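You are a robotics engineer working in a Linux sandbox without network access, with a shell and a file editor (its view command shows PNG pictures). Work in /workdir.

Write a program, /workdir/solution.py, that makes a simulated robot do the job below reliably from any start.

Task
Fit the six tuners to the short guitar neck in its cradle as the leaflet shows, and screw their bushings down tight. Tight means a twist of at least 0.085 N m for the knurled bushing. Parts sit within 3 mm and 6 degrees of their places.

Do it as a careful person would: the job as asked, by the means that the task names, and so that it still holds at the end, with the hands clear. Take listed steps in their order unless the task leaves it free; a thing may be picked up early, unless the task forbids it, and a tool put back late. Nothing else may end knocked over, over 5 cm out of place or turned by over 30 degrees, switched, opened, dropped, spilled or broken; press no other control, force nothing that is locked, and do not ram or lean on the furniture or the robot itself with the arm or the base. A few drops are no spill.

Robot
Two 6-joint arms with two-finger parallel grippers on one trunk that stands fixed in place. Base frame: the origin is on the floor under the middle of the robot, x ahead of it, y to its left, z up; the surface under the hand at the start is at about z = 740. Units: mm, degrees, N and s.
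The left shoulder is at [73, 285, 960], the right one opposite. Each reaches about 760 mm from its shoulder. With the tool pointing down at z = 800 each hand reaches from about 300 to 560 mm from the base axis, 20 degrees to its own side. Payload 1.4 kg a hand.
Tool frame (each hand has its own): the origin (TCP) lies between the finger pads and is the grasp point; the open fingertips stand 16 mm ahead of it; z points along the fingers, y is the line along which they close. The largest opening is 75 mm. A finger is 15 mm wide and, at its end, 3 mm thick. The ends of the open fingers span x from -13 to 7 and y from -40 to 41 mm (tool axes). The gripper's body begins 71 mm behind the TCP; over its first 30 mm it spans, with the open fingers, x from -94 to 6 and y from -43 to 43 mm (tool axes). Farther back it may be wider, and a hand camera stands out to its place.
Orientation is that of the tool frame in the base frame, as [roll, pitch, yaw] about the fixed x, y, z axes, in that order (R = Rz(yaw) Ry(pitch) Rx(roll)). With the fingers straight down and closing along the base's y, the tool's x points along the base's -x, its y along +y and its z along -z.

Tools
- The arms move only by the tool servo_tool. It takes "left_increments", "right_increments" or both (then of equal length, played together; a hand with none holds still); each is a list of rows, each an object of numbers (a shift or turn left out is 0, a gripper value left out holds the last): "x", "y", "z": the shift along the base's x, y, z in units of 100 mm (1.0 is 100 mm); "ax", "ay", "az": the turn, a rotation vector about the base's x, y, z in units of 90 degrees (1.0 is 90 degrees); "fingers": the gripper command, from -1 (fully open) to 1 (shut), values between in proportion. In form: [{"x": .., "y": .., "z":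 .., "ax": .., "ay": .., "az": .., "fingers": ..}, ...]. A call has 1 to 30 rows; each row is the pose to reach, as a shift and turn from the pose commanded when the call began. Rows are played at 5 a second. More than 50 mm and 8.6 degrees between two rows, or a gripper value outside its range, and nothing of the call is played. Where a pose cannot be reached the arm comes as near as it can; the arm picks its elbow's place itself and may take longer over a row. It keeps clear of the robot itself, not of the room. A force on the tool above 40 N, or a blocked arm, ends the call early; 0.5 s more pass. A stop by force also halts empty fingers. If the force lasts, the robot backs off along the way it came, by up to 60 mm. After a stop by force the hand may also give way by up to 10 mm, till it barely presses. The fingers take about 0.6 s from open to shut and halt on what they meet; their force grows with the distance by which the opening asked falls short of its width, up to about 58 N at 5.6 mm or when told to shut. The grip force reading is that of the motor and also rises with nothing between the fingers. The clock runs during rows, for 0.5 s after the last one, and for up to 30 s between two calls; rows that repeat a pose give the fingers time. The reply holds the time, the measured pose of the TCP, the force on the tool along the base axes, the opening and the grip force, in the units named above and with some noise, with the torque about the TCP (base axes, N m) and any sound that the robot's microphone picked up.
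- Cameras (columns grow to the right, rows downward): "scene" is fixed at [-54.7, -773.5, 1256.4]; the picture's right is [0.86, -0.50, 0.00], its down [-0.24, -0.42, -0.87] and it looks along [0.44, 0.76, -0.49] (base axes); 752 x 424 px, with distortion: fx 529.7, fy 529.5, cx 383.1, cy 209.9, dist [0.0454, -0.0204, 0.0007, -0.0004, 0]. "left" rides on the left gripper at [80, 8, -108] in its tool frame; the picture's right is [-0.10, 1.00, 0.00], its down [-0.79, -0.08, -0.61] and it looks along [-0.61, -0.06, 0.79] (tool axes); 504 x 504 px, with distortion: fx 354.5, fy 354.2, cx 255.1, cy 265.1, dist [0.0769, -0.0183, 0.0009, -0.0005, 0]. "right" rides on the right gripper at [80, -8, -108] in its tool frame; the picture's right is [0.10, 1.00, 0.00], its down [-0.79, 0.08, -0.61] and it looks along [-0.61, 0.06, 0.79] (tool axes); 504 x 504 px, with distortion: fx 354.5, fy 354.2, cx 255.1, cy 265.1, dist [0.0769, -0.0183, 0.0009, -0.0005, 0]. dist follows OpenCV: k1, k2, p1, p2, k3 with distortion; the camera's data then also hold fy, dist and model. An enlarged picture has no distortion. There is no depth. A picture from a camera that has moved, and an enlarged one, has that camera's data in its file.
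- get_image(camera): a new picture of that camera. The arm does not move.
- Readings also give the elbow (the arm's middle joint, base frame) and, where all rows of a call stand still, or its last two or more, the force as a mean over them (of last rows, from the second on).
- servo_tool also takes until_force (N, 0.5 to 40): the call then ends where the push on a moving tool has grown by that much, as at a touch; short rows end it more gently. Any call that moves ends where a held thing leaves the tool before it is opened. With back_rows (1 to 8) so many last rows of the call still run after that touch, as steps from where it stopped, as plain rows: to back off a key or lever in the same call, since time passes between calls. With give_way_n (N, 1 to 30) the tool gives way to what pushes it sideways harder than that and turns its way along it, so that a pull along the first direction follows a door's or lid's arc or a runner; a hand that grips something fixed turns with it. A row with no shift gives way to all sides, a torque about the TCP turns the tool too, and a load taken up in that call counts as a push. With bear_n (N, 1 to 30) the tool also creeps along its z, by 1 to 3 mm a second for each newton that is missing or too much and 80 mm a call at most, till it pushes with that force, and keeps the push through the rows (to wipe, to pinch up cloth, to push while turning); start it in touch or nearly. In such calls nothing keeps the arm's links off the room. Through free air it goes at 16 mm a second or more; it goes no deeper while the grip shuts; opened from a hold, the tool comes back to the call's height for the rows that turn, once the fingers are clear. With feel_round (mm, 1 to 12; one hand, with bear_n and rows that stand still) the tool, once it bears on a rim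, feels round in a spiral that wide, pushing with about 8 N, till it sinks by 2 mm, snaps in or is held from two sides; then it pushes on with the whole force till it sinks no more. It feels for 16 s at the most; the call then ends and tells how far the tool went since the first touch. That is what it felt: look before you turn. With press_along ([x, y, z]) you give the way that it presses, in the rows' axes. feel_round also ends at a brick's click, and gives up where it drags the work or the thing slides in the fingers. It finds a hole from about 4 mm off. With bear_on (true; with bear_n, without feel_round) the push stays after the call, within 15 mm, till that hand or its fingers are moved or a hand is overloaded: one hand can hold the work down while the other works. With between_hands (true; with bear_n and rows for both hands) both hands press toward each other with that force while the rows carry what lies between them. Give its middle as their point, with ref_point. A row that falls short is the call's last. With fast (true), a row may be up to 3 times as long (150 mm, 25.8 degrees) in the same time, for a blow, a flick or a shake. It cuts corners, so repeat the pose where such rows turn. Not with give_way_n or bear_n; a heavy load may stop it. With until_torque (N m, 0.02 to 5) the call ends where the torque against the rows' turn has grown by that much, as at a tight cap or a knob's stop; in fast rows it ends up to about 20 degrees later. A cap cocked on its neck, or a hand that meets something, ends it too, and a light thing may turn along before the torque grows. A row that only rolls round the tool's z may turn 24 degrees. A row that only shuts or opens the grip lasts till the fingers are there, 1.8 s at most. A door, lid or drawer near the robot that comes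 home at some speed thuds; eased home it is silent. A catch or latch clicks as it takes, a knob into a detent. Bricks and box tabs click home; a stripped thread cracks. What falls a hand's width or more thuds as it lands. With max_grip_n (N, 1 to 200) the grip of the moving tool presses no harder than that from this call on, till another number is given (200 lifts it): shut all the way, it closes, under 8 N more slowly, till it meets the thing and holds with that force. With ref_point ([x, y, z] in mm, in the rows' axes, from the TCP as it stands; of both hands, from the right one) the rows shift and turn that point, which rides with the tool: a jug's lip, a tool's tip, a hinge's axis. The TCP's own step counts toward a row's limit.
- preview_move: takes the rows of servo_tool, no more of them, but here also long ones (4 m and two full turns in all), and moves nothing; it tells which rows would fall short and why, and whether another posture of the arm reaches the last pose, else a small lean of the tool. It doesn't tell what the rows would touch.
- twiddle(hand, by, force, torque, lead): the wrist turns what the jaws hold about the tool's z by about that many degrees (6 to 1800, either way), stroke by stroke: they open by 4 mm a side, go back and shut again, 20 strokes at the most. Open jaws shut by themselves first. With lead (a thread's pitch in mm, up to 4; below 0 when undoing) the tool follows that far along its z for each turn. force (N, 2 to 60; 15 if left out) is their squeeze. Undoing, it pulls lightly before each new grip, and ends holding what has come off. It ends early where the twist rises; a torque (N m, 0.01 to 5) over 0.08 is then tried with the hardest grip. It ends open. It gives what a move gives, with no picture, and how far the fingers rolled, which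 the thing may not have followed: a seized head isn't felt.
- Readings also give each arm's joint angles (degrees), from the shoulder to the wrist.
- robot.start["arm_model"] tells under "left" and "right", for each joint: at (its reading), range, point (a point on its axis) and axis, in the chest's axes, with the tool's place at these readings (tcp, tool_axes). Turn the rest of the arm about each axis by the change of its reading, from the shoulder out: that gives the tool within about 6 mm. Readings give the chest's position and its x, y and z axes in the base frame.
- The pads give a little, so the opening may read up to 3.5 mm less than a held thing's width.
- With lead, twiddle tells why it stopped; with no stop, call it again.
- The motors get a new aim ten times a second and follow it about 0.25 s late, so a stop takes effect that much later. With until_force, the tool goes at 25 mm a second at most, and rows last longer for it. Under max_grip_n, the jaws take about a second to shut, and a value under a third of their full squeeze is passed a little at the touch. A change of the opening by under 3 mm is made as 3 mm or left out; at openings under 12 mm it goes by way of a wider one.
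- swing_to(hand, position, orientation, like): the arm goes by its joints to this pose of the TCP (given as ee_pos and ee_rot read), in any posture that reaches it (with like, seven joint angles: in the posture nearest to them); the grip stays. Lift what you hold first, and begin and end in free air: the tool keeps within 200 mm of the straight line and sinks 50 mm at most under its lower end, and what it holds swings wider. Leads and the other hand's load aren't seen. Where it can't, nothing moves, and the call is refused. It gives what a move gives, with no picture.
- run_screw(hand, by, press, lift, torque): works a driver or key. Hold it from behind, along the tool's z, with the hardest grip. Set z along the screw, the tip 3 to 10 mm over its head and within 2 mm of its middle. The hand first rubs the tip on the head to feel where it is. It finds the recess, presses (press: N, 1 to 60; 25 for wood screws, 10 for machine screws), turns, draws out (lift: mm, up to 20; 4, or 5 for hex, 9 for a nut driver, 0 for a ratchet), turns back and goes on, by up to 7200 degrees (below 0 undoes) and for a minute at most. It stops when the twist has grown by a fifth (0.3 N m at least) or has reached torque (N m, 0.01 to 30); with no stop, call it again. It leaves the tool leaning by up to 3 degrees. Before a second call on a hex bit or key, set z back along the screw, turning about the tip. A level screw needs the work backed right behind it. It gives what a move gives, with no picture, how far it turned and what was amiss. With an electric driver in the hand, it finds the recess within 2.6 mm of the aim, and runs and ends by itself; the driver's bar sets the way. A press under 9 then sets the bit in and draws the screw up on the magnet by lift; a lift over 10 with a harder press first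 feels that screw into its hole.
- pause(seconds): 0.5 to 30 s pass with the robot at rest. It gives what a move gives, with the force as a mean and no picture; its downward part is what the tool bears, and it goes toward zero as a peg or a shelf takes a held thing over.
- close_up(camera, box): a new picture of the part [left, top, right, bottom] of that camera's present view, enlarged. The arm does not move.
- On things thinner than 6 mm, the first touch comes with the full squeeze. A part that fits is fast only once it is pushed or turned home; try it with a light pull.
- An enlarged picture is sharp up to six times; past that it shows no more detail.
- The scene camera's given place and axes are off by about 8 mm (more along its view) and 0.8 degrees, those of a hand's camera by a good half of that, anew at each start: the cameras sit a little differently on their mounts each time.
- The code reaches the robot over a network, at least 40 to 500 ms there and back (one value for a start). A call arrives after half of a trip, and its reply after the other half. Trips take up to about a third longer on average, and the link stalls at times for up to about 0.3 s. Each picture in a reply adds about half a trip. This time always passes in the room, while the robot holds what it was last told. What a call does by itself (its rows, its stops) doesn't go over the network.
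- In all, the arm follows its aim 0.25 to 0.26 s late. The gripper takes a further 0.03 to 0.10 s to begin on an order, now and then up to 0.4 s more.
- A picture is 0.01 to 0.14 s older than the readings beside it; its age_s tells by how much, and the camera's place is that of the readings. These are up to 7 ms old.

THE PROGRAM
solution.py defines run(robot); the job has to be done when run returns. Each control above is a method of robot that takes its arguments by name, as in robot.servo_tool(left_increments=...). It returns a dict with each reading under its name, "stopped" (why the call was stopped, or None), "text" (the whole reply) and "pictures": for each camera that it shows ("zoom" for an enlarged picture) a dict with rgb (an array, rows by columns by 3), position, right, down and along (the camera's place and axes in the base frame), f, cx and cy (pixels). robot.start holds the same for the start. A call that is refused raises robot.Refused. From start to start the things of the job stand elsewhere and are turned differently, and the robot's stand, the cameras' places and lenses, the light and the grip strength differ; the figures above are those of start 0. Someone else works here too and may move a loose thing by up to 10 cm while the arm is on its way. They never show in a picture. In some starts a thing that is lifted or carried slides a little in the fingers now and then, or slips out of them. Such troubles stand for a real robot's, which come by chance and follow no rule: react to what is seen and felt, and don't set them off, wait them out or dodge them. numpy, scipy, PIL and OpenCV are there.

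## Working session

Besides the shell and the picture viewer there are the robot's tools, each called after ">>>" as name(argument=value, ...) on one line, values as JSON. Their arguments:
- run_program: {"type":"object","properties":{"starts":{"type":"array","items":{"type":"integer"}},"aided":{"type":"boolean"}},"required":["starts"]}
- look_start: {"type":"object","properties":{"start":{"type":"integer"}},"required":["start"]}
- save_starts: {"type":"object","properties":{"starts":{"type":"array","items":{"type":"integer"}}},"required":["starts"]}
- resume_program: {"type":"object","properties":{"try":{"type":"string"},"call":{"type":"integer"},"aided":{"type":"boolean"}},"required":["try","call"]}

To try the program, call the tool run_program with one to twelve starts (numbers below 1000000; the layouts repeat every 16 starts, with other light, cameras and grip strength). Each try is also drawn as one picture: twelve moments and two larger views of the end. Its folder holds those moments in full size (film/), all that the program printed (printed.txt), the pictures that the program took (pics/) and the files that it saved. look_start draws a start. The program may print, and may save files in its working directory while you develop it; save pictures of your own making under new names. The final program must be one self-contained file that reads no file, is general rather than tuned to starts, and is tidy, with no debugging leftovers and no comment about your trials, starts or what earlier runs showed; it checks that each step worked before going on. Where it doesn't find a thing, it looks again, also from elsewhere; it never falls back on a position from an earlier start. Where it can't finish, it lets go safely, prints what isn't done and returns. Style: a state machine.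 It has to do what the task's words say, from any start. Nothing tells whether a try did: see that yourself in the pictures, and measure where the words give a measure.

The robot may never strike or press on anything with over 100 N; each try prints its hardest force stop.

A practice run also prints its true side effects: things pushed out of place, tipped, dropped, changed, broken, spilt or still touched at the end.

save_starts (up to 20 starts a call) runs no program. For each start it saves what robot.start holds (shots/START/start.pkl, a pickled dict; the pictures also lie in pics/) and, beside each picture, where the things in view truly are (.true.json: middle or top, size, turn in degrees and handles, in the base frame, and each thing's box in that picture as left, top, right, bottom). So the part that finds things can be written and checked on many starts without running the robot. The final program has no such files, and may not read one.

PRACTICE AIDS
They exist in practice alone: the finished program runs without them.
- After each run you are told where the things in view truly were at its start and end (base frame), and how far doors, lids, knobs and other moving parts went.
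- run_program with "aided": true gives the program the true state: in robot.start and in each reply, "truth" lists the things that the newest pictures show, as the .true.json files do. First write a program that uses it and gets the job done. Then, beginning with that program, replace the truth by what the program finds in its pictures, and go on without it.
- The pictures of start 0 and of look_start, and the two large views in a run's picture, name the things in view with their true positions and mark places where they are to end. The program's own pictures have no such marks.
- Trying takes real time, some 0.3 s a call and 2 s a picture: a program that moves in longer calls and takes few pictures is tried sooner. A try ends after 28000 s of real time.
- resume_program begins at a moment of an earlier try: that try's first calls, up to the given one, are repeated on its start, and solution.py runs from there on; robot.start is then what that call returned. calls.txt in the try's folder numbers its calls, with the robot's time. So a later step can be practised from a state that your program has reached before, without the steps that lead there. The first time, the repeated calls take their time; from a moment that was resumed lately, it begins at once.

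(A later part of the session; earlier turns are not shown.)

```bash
            keen = self.searches > 0 or self.troubles > 0 and length(point - self.focus) < 150
            self.eyes.append((self.scene.take_stock(arm, keen).eye, point))
        return State.DECIDE

    # ---- taking and carrying

    def fetch(self):
        scene = self.scene
        kind = BUSHINGS if self.neck_seated else TUNERS
        self.places = [place for place in range(len(PLACES)) if place not in scene.fitted(kind)]
        goals = np.vstack([scene.goals(kind, place) for place in self.places])
        for relays in (False, True):
            self.route = Route(kind, goals, scene, self.arms, relays)
            choice = min([self.route.pick(part) for part in scene.loose(kind)], key=lambda choice: choice.cost)
            if choice.cost < RELAY + 3:
                break
        part = choice.thing
        for _ in range(4):
            if choice.cost == np.inf:
                raise Trouble(f"there is no way to take a {kind.name}")
            self.go(choice.arm, backed(choice.tool, HOVER), choice.grip.opening)
            scene.track_large_things(scene.take_stock(choice.arm))
            if part in scene.parts and not scene.sight(part, choice.arm):
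                scene.parts.remove(part)
            if part not in scene.parts:
                self.look_for(part.position)
                return State.DECIDE
            earlier, choice = choice, self.route.pick(part, choice)
            same = choice.arm is earlier.arm and choice.grip is earlier.grip and choice.cost < np.inf
            if same and (strides(gap(earlier.tool, choice.tool)) < (12, 12)).all():
                self.take(choice, 75)
                return State.CARRY
        raise Trouble(f"the {kind.name} looks different from every side")

    def take(self, choice, size):
        """From above a thing: goes down, looks once more, grips and lifts."""
        _, thing, arm, grip_, tool = choice
        grasp = inv(thing.pose) @ tool
        arm.line(backed(tool, 18), hold=2)
        self.scene.track(thing, arm.look(apply(tool, TIP * Z), size), (3, 3, 1, 1, 1, 1))
        tool = thing.pose @ grasp
        arm.line(backed(tool, 8), stride=8, hold=0)
        arm.creep(tool, stride=4, hold=2)
        if arm.tool()[2, 3] > tool[2, 3] + 3:
            raise Trouble("the fingers met something on their way down")
        arm.grip(0)
        if abs(arm.width - grip_.width) > 2 + grip_.width / 10:
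            raise Trouble(f"the jaws closed on {arm.width:.0f} mm instead of {grip_.width}")
        offset = inv(arm.tool()) @ thing.pose
        centring = (inv(grasp) - offset)[1, 3] * Y
        self.hold = Hold(arm, thing, grip_, shifted(offset, centring / 2))
        arm.load = apply(self.hold.offset, thing.shape.corners)
        self.move(arm.line(raised(tool, 12), stride=5, hold=0))
        self.move(arm.line(raised(tool, LIFT if thing is self.scene.neck else HOVER + 10), hold=2))

    def move(self, done):
        """Checks a move that was made with a thing in the fingers."""
        if self.hold.arm.width < self.hold.grip.width - 4:
            raise Trouble("the thing has slipped out of the fingers")
        if not done:
            raise Trouble("a move was stopped")

    def study_hold(self, view, depth=0.3):
        """Measures how the part lies in the fingers; depth is how unsure its distance from the camera is."""
        arm, part, _, offset = self.hold
        part.pose = view.tool @ offset
        view = self.scene.onto(view, part)
        sight = unit(part.middle - view.eye)
        axes = np.transpose([np.cross(view.tool[:3, 1], sight), view.tool[:3, 1], sight])
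        found = fit(part.shape, part.pose, [view], (2, 1, depth, 2, 5, 2), (2, 1.5, 1, 0.7, 0.5), axes=axes)
        if found.support < part.kind.proof or length(gap(part.pose, found.pose)[:3]) > 2.5:
            centre = pose(TIP * Z / 2)
            poses = view.tool @ centre @ pose(rotation=about(Y, np.arange(-42, 43, 6))) @ inv(centre) @ offset
            found = max(found, best_fit(part.shape, poses, view, 8), key=lambda found: found.support)
        if found.support < part.kind.proof - 0.15:
            raise Trouble(f"the {part.kind.name} is not to be made out in the fingers")
        part.pose = found.pose
        self.hold = self.hold._replace(offset=inv(view.tool) @ part.pose)
        arm.load = apply(self.hold.offset, part.shape.corners)

    def carry(self):
        arm, part, _, offset = self.hold
        part.pose = arm.tool() @ offset
        self.study_hold(arm.look(part.middle, 70), 1.5)
        goal, T = self.route.destination(self.hold)
        self.go(arm, raised(T, HOVER if goal is None else 35) @ inv(self.hold.offset))
        self.move(True)
        if goal is not None:
            self.place, self.goal = self.places[goal * len(self.places) // len(self.route.goals)], T
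            return State.SET_BUSHING if part.kind is BUSHINGS else State.SEAT_TUNER
        part.pose = arm.tool() @ self.hold.offset
        self.study_hold(arm.look(part.middle, 70))
        self.lay_down(T)
        if not self.scene.sight(part, arm):
            self.scene.parts.remove(part)
            self.look_for(part.position)
        return State.DECIDE

    def lay_down(self, T):
        arm, tool = self.hold.arm, T @ inv(self.hold.offset)
        self.move(arm.line(raised(tool, 8), stride=12))
        self.move(arm.creep(raised(tool, -0.5), hold=2))
        self.let_go()

    def let_go(self):
        """Opens the fingers and draws them clear."""
        arm, thing, grip_, offset = self.hold
        tool = arm.tool()
        thing.pose, self.hold, arm.load = tool @ offset, None, np.zeros((0, 3))
        arm.grip(grip_.opening)
        arm.line(backed(tool, 12), stride=6, hold=0)
        arm.line(backed(tool, 45), hold=2)

    # ---- fitting

    def enter(self, find_mouth, overtravel):
        """Brings the held part into an opening; returns its pose at the opening's mouth.

        find_mouth gives that pose from a view, and the view's size; where the part lands on the rim,
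        the touch tells how far it is from the camera, and the next try goes a little to one side."""
        arm, part = self.hold.arm, self.hold.thing

        def aim():
            part.pose = arm.tool() @ self.hold.offset
            view = arm.look((part.middle + self.goal[:3, 3]) / 2, 125 if part.kind is TUNERS else 75)
            self.study_hold(view)
            return find_mouth(view), view.eye

        mouth, eye = aim()
        self.move(arm.line(raised(mouth, 13) @ inv(self.hold.offset), hold=2))
        for aside in (0, 0, 0, 0.7, -0.7, 0, 1.3, -1.3, 0, 0.7, -0.7, 2, -2):
            mouth, eye = aim()
            self.move(arm.line(raised(mouth, 5) @ inv(self.hold.offset), stride=4, hold=2))
            mouth, eye = aim()
            mouth = shifted(mouth, aside * unit((mouth[:3, 3] - eye) * [1, 1, 0]))
            self.move(arm.creep(raised(mouth, 2) @ inv(self.hold.offset)))
            if all(self.sink(mouth, depth) for depth in overtravel):
                return mouth
            mouth, eye = aim()
            sight = unit(part.position - eye)
            correction = np.clip((mouth[2, 3] - part.position[2]) / sight[2], -1.5, 1.5) * sight
            self.hold = self.hold._replace(offset=shifted(self.hold.offset, correction @ arm.tool()[:3, :3]))
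            self.move(arm.line(raised(mouth, 13) @ inv(self.hold.offset), stride=8))
        raise Trouble(f"the {part.kind.name} won't go into its place")

    def sink(self, mouth, depth):
        """Lowers the held part to a depth under the mouth; tells whether it went there freely."""
        arm, tool = self.hold.arm, raised(mouth, -depth) @ inv(self.hold.offset)
        before = arm.force[2]
        self.move(arm.creep(tool, hold=2))
        return (arm.tool()[2, 3] - tool[2, 3]) / 2 + (arm.force[2] - before) / 8 < 1.7

    def seat_tuner(self):
        scene, (arm, part, _, _) = self.scene, self.hold
        pocket = scene.pocket(self.place)
        mouth = self.enter(lambda view: scene.local(scene.cradle, view) @ raised(pocket, POCKET_DEPTH), [4.5])
        inward = -0.8 * mouth[:3, 0]
        self.move(arm.creep(shifted(mouth, inward - (POCKET_DEPTH + 0.5) * Z) @ inv(self.hold.offset), gain=0))
        self.let_go()
        part.place, self.inspected = self.place, False
        if not scene.check_tuner(part, arm.look(part.middle, 130)):
            part.mishaps += 1
            self.look_for(part.position)
        return State.DECIDE

    def set_bushing(self):
        scene, (arm, part, _, _) = self.scene, self.hold
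        self.enter(lambda view: pose(scene.post_top(self.place, view), self.goal[:3, :3]), [3.5, 7.5])
        self.let_go()
        part.place, self.inspected = self.place, False
        if scene.check_bushing(part, arm.look(part.middle, 75)) is None:
            self.look_for(part.position)
        return State.DECIDE

    def take_neck(self, goal, beside=None):
        scene, arm = self.scene, self.left
        for _ in range(3):
            choice = neck_choice(arm, scene, goal)
            if choice.cost == np.inf:
                raise Trouble("there is no way to take the neck")
            self.go(arm, backed(choice.tool, HOVER + 10), choice.grip.opening, beside)
            grasp = inv(scene.neck.pose) @ choice.tool
            if not scene.track(scene.neck, arm.look(), (6, 2, 1, 0.1, 0.3, 0.5)):
                scene.neck = None
                raise Trouble("the neck is no longer where it was")
            if length(gap(choice.tool, scene.neck.pose @ grasp)[:3]) < 6:
                return self.take(choice._replace(tool=scene.neck.pose @ grasp), 200)
        raise Trouble("the neck keeps shifting")

    def lay_neck(self):
        """The left hand lowers the neck over the posts, led by the right hand's camera."""
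        scene, arm, watcher = self.scene, self.left, self.right
        seat = scene.cradle.pose @ NECK_SEAT
        reserved = [Thing(NECK, raised(T, LIFT)) for T in (scene.neck.pose, seat)] + [Thing(NECK_HAND, seat)]
        cost, T = watcher.vantage(seat[:3, 3], 200, Relief([scene.bounds, *scene.things(), *reserved]))
        if cost == np.inf:
            raise Trouble("the right camera can't watch the posts")
        self.go(watcher, T, OPEN)
        seat = scene.local(scene.cradle, watcher.look(scene.cradle.position, 190)) @ seat
        self.take_neck(seat, watcher)
        self.inspected = False
        self.move(arm.line(raised(seat, 42) @ inv(self.hold.offset), stride=15, hold=3))

        def miss(height, gain):
            scene.neck.pose = arm.tool() @ self.hold.offset
            view = watcher.look(apply(scene.neck.pose, [0, 30, 0]), 250)
            if not scene.track_neck(view):
                raise Trouble("the neck is not to be seen over the block")
            step = gap(arm.tool() @ self.hold.offset, scene.neck.pose)
            self.hold = self.hold._replace(offset=inv(arm.tool()) @ nudged(arm.tool() @ self.hold.offset, gain * step))
            return gap(scene.neck.pose, raised(seat, height))

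        for _ in range(5):
            for height, tolerance in ((38, 3), (32, 1.2)):
                for count in range(6):
                    error = miss(height, 0.6 if count else 1)
                    if length(error[:2]) < tolerance and abs(error[2]) < 2 and length(error[3:]) < 0.6:
                        break
                    self.move(arm.creep(raised(seat, height) @ inv(self.hold.offset), hold=2))
            self.move(arm.creep(raised(seat, 21) @ inv(self.hold.offset), hold=2))
            if miss(21, 0)[2] > -4.5:
                break
            self.move(arm.line(raised(seat, 42) @ inv(self.hold.offset), stride=6, hold=2))
        else:
            raise Trouble("the neck won't go over the posts")
        for height in (10, 3, -1.5):
            self.move(arm.creep(raised(seat, height) @ inv(self.hold.offset), hold=2))
            miss(height, 0)
        self.let_go()
        scene.neck.pose = seat
        return State.INSPECT

    def lift_neck_off(self):
        self.take_neck(self.neck_home)
        self.neck_seated = self.inspected = False
        self.move(self.left.line(raised(self.neck_home, LIFT) @ inv(self.hold.offset), stride=15))
        self.lay_down(self.neck_home)
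        return State.INSPECT

    def screw(self):
        scene = self.scene
        part = min((part for part in scene.fitted(BUSHINGS).values() if not part.tight), key=lambda part: part.place)
        foot = apply(scene.neck.pose, PLACES[part.place] + 3.5 * Z)
        arm, tools = strokes(self.arms, foot, scene.relief(part))
        middle = tools[len(tools) // 2]
        self.go(arm, raised(middle, 45), BUSHINGS.grips[0].opening)
        self.inspected = False
        arm.line(raised(middle, 20), hold=2)
        view = arm.look(part.middle, 75)
        if scene.check_bushing(part, view) is None:
            raise Trouble("a bushing is no longer on its post")
        error = np.r_[part.position[:2], apply(scene.local(scene.neck, view), foot)[2]] - foot
        path = arm.joints(shifted(tools, error))
        arm.line(shifted(middle, error), stride=8)
        arm.follow(path[:len(path) // 2][::-4], fast=True)
        tight = self.tighten(arm, path)
        arm.grip(BUSHINGS.grips[0].opening)
        arm.line(raised(arm.tool(), 12), stride=6, hold=0)
        arm.line(raised(arm.tool(), 20), hold=2)
        height = scene.check_bushing(part, arm.look(part.middle, 75))
        part.tight = tight and height is not None and height < 1.5
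        if not part.tight:
            raise Trouble("a bushing did not come down tight")
        return State.DECIDE

    def tighten(self, arm, path):
        """Turns a bushing stroke by stroke till it resists; tells whether it then took the wanted twist."""
        drag, stroke = [], np.linspace(0, len(path) - 1, int(len(path) / 4.6) + 2).round().astype(int)
        for _ in range(int(9 * 72 / len(path)) + 2):
            arm.follow(path[:1], opening=BUSHINGS.grips[0].opening, fast=True)
            arm.grip(0)
            if abs(arm.width - BUSHINGS.grips[0].width) > 2.5:
                raise Trouble("the jaws missed the bushing's head")
            free = arm.follow(path[stroke[1:]], free=False, fast=True, until_torque=0.1)
            twist = arm.torque[2] - (np.median(drag) if drag else 0.08)
            if free and twist < 0.08:
                drag.append(arm.torque[2])
            else:
                at = np.abs(path[:, 5] - arm.q[5]).argmin()
                twists = []
                for q in path[at + 1:at + 12]:
                    arm.follow([q], free=False)
                    twists.append(arm.torque[2] - (np.median(drag) if drag else 0.1))
                    if len(twists) > 1 and min(twists[-2:]) > TWIST:
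                        return True
            arm.grip(BUSHINGS.grips[0].opening)
            at = np.abs(path[:, 5] - arm.q[5]).argmin()
            arm.follow(path[stroke[stroke < at][::-1]], hold=0, fast=True) if at else None
        return False

    # ---- checking and clearing up

    def inspect(self):
        """Looks over cradle, neck and fitted parts, and believes only what it sees."""
        scene, eyes = self.scene, []
        for _ in range(3):
            arm = self.face(scene.cradle.position + 20 * Z, 210, eyes)
            if arm:
                view = arm.look(scene.cradle.position + 15 * Z, 200)
                eyes.append(view.eye)
                if scene.check_cradle(view):
                    break
        else:
            raise Trouble("the cradle is not to be made out")
        self.neck_seated = scene.neck_is_seated()
        for part in [part for part in scene.parts if part.place is not None]:
            if not (scene.check_tuner(part, view) if part.kind is TUNERS else scene.check_bushing(part, view) is not None):
                self.look_for(part.position)
        self.inspected = True
        return State.DECIDE

    def recover(self):
        self.empty_hands()
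        if not self.calibrated:
            return State.CALIBRATE
        return State.INSPECT if self.scene.neck else State.SURVEY

    def empty_hands(self):
        """Puts down what is held, and draws both hands up."""
        for arm in self.out:
            arm.take_charge()
        if self.hold:
            raise NotImplementedError
        for arm in self.out:
            arm.grip(min(arm.width + 10, OPEN))
            if arm.tool()[2, 3] < 850:
                arm.line(raised(arm.tool(), 50))

    def finish(self):
        try:
            self.empty_hands()
            for arm in list(self.out):
                self.park(arm)
        except (Trouble, self.robot.Refused) as trouble:
            print(f"The hands could not be parked: {trouble}")
        bushings = self.scene.fitted(BUSHINGS).values()
        left_over = {"tuners not in their pockets": len(PLACES) - len(self.scene.fitted(TUNERS)),
                     "neck not in its seat": int(not self.neck_seated),
                     "bushings not screwed tight": len(PLACES) - sum(part.tight for part in bushings)}
        undone = [f"{count} {what}" for what, count in left_over.items() if count]
        print("Not done: " + ", ".join(undone) if undone else "All six tuners are fitted and their bushings are tight.")


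def run(robot):
    Job(robot).run()
E
cat >> src/6_finding.py <<'E'


def sight_cradle(arm, cradle, first):
    """What a new picture of the block tells for calibration."""
    if first:
        view = arm.look()
        found = find_cradle(view, (15, 15, 15, 6, 6, 6))
    else:
        view = arm.look(cradle.position, 190)
        rough = search(CRADLE, [cradle.pose], [view], grid(21, 1.5), 1.5)[0]
        found = fit(CRADLE, rough, [view], (10, 10, 10, 4, 4, 4), (4, 3, 2, 1, 1, 0.5, 0.5))
    return [sighting(view, found, True)] if found.support > 0.4 else []


def sight_fingers(arm):
    view = arm.look(arm.tool()[:3, 3], max(arm.width + 40, 70))
    view.screens, shape = [], gripper(arm.width)
    rough = search(shape, [view.tool], [view], grid(9, 0.75, view.camera[:3, :2].T), 0.75)[0]
    found = fit(shape, rough, [view], (6, 6, 6, 1, 1, 1), (3, 2, 1, 1, 0.5, 0.5))
    return [sighting(view, found, False)] if found.support > 0.3 else []
E
cat >> src/7_scene.py <<'E'

    # ---- the large things

    def find_large_things(self, views):
        views = [view.past([self.trunk, self.cradle]) for view in views]
        if self.neck is None:
            fits = [find_large(NECK, NECK_PATCHES, z, views) for z in (TABLE + HEAD_THICKNESS, BLOCK_TOP + NECK_SEAT[2, 3])]
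            found = max(fits, key=lambda found: found.support)
            found = max(found, fit(NECK, found.pose, views, (9, 9, 9, 2, 5, 2), (9, 6, 4, 3, 2)), key=lambda found: found.support)
            self.neck = Thing(NECK, found.pose) if found.support > 0.45 else None
        if self.board is None:
            found = find_large(BOARD, BOARD_PATCHES, TABLE + BOARD_THICKNESS, views)
            T = max(spin(found.pose, (0, 180)), key=lambda T: support(PEGS, T, views, grid(2, 0.5), 0.7).max())
            self.board = Thing(BOARD, T) if found.support > 0.45 else None
        if self.leaflet is None:
            found = find_large(LEAFLET, LEAFLET_PATCHES, TABLE, views)
            if found.support > 0.4:
                self.leaflet, self.bounds = Thing(LEAFLET, found.pose), Thing(NEIGHBOURS, self.cradle.pose)

    def track_large_things(self, view):
        """Follows the board and the loose neck; forgets them where they are no longer to be seen."""
        for name in ("board", "neck"):
            thing = getattr(self, name)
            if thing and (thing is self.board or not self.neck_over_block()) and self.in_sight(thing, view) > 40:
                if not self.track(thing, view, (3, 3, 0.3, 0.05, 0.05, 0.3), least=0.3):
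                    setattr(self, name, None)

    def track_neck(self, view):
        """Follows the neck while it is carried, and may have turned in the fingers."""
        if self.track(self.neck, view, (4, 4, 4, 1.5, 3, 1.5), least=0.6):
            return True
        middle = pose([0, NECK_MIDDLE, 0])
        tips = pose(rotation=turn(grid((8, 10), (2, 5), (X, Y))))
        view = self.onto(view, self.neck)
        rough = search(NECK, self.neck.pose @ middle @ tips @ inv(middle), [view], grid(16, 2), 2)[:3]
        found = max([fit(NECK, T, [view], (6, 6, 6, 2, 4, 2), (5, 4, 3, 2, 1, 0.7, 0.5)) for T in rough],
                    key=lambda found: found.support)
        if found.support > 0.45:
            self.neck.pose = found.pose
        return found.support > 0.45

    def local(self, thing, view):
        """The move that takes the cradle or the neck from where it is noted to where this view shows it."""
        found = fit(thing.shape, thing.pose, [self.onto(view, thing)], (3, 3, 2, 0.3, 0.3, 0.5), (3, 2, 1, 0.7, 0.5))
        if found.support < 0.35:
            raise Trouble("the cradle or the neck is not where it was")
        return found.pose @ inv(thing.pose)

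    def neck_over_block(self):
        return self.neck is not None and length(self.neck_error()[:2]) < 70

    def neck_is_seated(self):
        error = self.neck_error()
        return length(error[:2]) < 2.5 and abs(error[2]) < 1.8 and length(error[3:]) < 2

    def check_cradle(self, view):
        return True

    # ---- fitted parts

    def goals(self, kind, place):
        """The poses at which a held part is let go into its place."""
        if kind is TUNERS:
            return raised(self.pocket(place), 1.5)[None]
        return spin(self.neck.pose @ pose(PLACES[place] + 7 * Z), range(0, 360, 15))

    def post_top(self, place, view):
        tuner = self.fitted(TUNERS)[place]
        move = self.local(self.neck, view)
        T = move @ self.neck.pose @ pose(PLACES[place] - (NECK_SEAT[2, 3] + POCKET_DEPTH) * Z)
        found = fit(POST, T, [self.onto(view, tuner)], (0.5, 0.5, 0.05, 0.01, 0.01, 0.01), (1, 0.7, 0.5, 0.4))
        return apply(found.pose if found.support > 0.4 else T, POST_TOP * Z)

    def check_tuner(self, part, view):
        """Tells whether a tuner sits in its pocket; if not, it counts as loose or as lost."""
        move = self.local(self.neck if self.neck_over_block() else self.cradle, view)
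        pocket = self.pocket(part.place)
        part.pose = move @ pocket
        seen = self.track(part, view, (2, 2, 1, 3, 3, 3), 3, 0.4)
        error = gap(move @ pocket, part.pose)
        part.pose = inv(move) @ part.pose
        if seen and length(error[:3]) < 1.8 and length(error[3:]) < 6.5:
            return True
        part.place = None
        if not seen:
            self.parts.remove(part)
        return False

    def check_bushing(self, part, view):
        """How high a bushing's head stands over the headstock; None if it isn't on its post, and then it counts as lost."""
        move = self.local(self.neck, view)
        down = move @ self.neck.pose @ pose(PLACES[part.place] - STEM * Z)
        view = self.onto(view, part, self.fitted(TUNERS).get(part.place))
        rough = search(BUSHING, [down], [view], grid((1, 1, 8), 0.5, (X, Y, Z)) + 7 * Z)[0]
        found = fit(BUSHING, rough, [view], (0.5, 0.5, 2, 1, 1, 1), (1, 0.7, 0.5, 0.4))
        if found.support < 0.55:
            self.parts.remove(part)
            return None
        part.pose = found.pose
        return found.pose[2, 3] - down[2, 3]
E
python3 - <<'E'
s=open('/workdir/src/4_models.py').read()
s=s.replace("# The board on which","""# The room that the hand takes which carries the neck.
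NECK_HAND = Shape([(lathe((200, 0), (200, 500)) + NECK_MIDDLE * Y, None)])

# The board on which""")
open('/workdir/src/4_models.py','w').write(s)
E
cat > dev/harness.py <<'E'
"""runs the built program with logging; STOP=callable(job,state) ends early; resumes from pickles"""
from dv import *
import traceback,io,glob,builtins
LOG=None; VIEWS=[]; SPY=None
def log(*a):
    LOG.write(' '.join(str(x) for x in a)+'\n'); LOG.flush()
def short(t): return '%s%s y%d t%d'%(t['name'].split()[-1][:4],[int(c) for c in t['centre']],t.get('yaw',0),t.get('tilt',0))
def near(p,n=1):
    T=[t for t in SPY.truth if 'centre' in t and any(k in t['name'] for k in('sealed','knurled','guitar neck'))]
    return ' '.join(short(t) for t in sorted(T,key=lambda t:length(np.subtract(t['centre'],p)))[:n])
def P(T): return '%s t%.1f b%.0f'%(T[:3,3].round(1),tilt(T),bearing(T[:3,0]))
def wrap(cls,name,after=None,before=None):
    f=getattr(cls,name)
    def g(*a,**k):
        b=before(*a,**k) if before else None
        r=f(*a,**k)
        if after: after(r,b,*a,**k)
        return r
    setattr(cls,name,g)
NAMES={id(getattr(F,n)):n for n in 'TUNER BUSHING CRADLE NECK BOARD POST LEAFLET'.split()}
class Pick(pickle.Pickler):
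    def persistent_id(s,o):
        if isinstance(o,Spy): return 'robot'
        return GLOBALS.get(id(o))
class Unpick(pickle.Unpickler):
    def persistent_load(s,k): return SPY if k=='robot' else eval(k,vars(F))
GLOBALS={id(eval(k,vars(F))):k for k in [n for n,v in vars(F).items() if isinstance(v,(Shape,Kind,Grip))]+['%s.grips[%d]'%(k,i) for k in('TUNERS','BUSHINGS') for i in range(len(getattr(F,k).grips))]}
def install():
    F.print=lambda *a:(log('PRINT',*a),builtins.print(*a))
    import dv; dv.print=log
    def looked(v,b,arm,point=None,size=None):
        v.n=len(VIEWS); v.rec=dict(pack(v),call=SPY.n,truth=[t for t in SPY.truth if 'centre' in t],point=point,size=size,fits=[]); v.rec.pop('png'); v.rec['pic']=SPY.npic; VIEWS.append(v.rec)
        cv2.imwrite('v%04d.jpg'%v.n,v.rgb[...,::-1],[cv2.IMWRITE_JPEG_QUALITY,95])
    wrap(Arm,'look',looked)
    def fitted(r,b,shape,T,views,*a,**k):
        for v in views: v.rec['fits'].append((NAMES.get(id(shape)),r.pose,r.support,[(GLOBALS.get(id(t.shape)),t.pose.copy()) for t in v.screens[1:]]))
    wrap(F,'fit',fitted)
    last=lambda:'v%d '%(len(VIEWS)-1)+' '.join('%s%.2f'%(k[0],max(f[2] for f in VIEWS[-1]['fits'] if f[0]==k)) for k in dict.fromkeys(f[0] for f in VIEWS[-1]['fits']) if k)
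    wrap(Scene,'examine',lambda r,b,s,arm,p,lv:log('  examine',p.round(),last(),'->',(s.parts[-1].kind.name+' '+P(s.parts[-1].pose)+' | '+near(s.parts[-1].middle)) if len(s.dismissed)==b else 'nothing'),lambda s,*a:len(s.dismissed))
    wrap(Scene,'take_stock',lambda r,b,s,arm,*a:log('  stock v%d'%r.n,arm.side,'parts',len(s.parts),'dropped',[p.middle.round() for p in b if p not in s.parts]),lambda s,*a:list(s.parts))
    wrap(Scene,'sight',lambda r,b,s,p,arm:log('  sight',r,last(),P(p.pose),'moved',gap(b,p.pose)[:3].round(1),'|',near(p.middle)),lambda s,p,arm:p.pose)
    wrap(Scene,'track',lambda r,b,s,t,v,*a,**k:(not r or v.rec['size']) and log('  track',NAMES[id(t.shape)],r,last(),P(t.pose),'moved',gap(b,t.pose).round(1)),lambda s,t,*a,**k:t.pose)
    wrap(Scene,'local',lambda r,b,s,t,v:log('    local',last(),gap(t.pose,r@t.pose).round(1)))
    wrap(Scene,'check_tuner',lambda r,b,s,p,v:log('  check_tuner',r,gap(s.pocket(b),p.pose).round(1),'|',near(p.middle)),lambda s,p,v:p.place)
    wrap(Scene,'check_bushing',lambda r,b,s,p,v:log('  check_bushing',r if r is None else round(r,2),last(),P(p.pose),'|',near(p.middle)))
    wrap(Scene,'find_large_things',lambda r,b,s,v:log('  large',[t and P(t.pose) for t in(s.neck,s.board,s.leaflet)]))
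    wrap(Job,'study_hold',lambda r,b,j,v,*a:log('  hold',last(),'w%.1f'%j.hold.arm.width,'offset',j.hold.offset[:3,3].round(1),'change',gap(b,j.hold.offset).round(1),'at',P(j.hold.thing.pose),'|',near(j.hold.thing.middle)),lambda j,*a:j.hold.offset)
    wrap(Job,'sink',lambda r,b,j,m,d:log('  sink',d,r,'lag',gap(raised(m,-d)@inv(j.hold.offset),j.hold.arm.tool())[:3].round(1),'F',j.hold.arm.force,'before %.1f'%b),lambda j,*a:j.hold.arm.force[2])
    wrap(Job,'take',lambda r,b,j,c,*a:log('  took w%.1f'%c.arm.width,SPY.stamp()),lambda j,c,*a:log('  take cost %.1f'%c.cost,c.arm.side,'w',c.grip.width,P(c.tool),'q',c.arm.joints(c.tool).round()))
    wrap(Route,'destination',lambda r,b,s,h:log('  destination',r[0],P(r[1]),'q',h.arm.joints(r[1]@inv(h.offset)).round()))
    wrap(Arm,'grip',lambda r,b,a,o,**k:VERBOSE and log('    grip',o,'w%.1f'%a.width,'err',gap(a.goal,a.tool())[:3].round(1),'F',a.force))
    wrap(Arm,'follow',lambda r,b,a,p,*x,**k:k.get('free',True) or log('    turn',r,'q6 %.0f lag %.2f'%(a.q[5],(a.aim-a.q)[5]),'err',gap(a.goal,a.tool())[:3].round(1),'F',a.force,'M',a.torque))
    wrap(F,'strokes',lambda r,b,*a:log('  strokes',r[0].side,len(r[1])*5,'lean %.0f'%(180-tilt(r[1][0])),'q3min %.0f'%r[0].joints(r[1])[:,2].min()))
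VERBOSE=True
def main(robot,stop=None,resume=None,hook=None):
    global LOG,SPY
    LOG=open('log.txt','w'); SPY=Spy(robot); install(); state=State.CALIBRATE
    if resume:
        job,name=Unpick(open(resume,'rb')).load(); state=State[name]; SPY.n=int(resume.split('_')[-1][:-4])
    else: job=Job(SPY)
    os.makedirs('states',exist_ok=True)
    class Stop(Exception): pass
    for st in State:
        def before(j,*a,st=st):
            if st is not State.DECIDE:
                log('==',st.name,SPY.stamp()); Pick(open('states/%s_%d.pkl'%(st.name,SPY.n),'wb')).dump((j,st.name))
                if stop and stop(j,st): raise Stop
        wrap(Job,st.value,None,before)
    if hook: state=hook(job,state) or state
    try: job.run(state)
    except Stop: pass
    except Exception: log(traceback.format_exc()); builtins.print(traceback.format_exc()[-700:])
    log('END',SPY.stamp()); builtins.print(SPY.stamp()); pickle.dump(VIEWS,open('views.pkl','wb'))
E
cat > solution.py <<'E'
import sys
sys.path.insert(0,'/workdir/dev')
from harness import *
def run(robot): main(robot,stop=lambda j,s:s in(State.RECOVER,State.LAY_NECK))
E
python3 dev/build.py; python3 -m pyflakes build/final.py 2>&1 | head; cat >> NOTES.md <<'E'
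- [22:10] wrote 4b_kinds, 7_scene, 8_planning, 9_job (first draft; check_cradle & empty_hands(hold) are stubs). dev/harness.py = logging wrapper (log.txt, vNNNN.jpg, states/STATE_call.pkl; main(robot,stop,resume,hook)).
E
```

```text
1959 lines
python3.13: No module named pyflakes
```

```bash
cd /workdir; ls; ls src dev; wc -l src/*.py
```

```text
build
dev
pics
runs
shots
solution.py
src
start0
tmp
dev:
__pycache__
build.py
collect0.py
collect1.py
collect2.py
data.py
dv.py
e1.py
e2.py
e3.py
e4.py
e5.py
e6.py
edge.py
harness.py
kin.py
layouts.py
mont.py
mot.py
plot.py
rect.py
rect2.py
rv.py
sf.py
sfit.py
sfm1.py
sfm2.py
sfm3.py
shapes.py
t1.py
t2.py
t3.py
t4.py
t5.py
t6.py
t7.py
u1.py
u2.py
u3.py
u4.py
u5.py
v1.py
v2.py
v3.py
v4.py
v5.py
v6.py
vis.py
w1.py
w2.py
w3.py
w4.py
w5.py
w6.py
w7.py
w8.py
xlib.py
xp.py

src:
1_geometry.py
2_arm.py
3_vision.py
4_models.py
4b_kinds.py
5_motion.py
6_finding.py
7_scene.py
8_planning.py
9_job.py
  116 src/1_geometry.py
  123 src/2_arm.py
  250 src/3_vision.py
  153 src/4_models.py
   33 src/4b_kinds.py
  236 src/5_motion.py
  146 src/6_finding.py
  229 src/7_scene.py
  164 src/8_planning.py
  498 src/9_job.py
 1948 total
```

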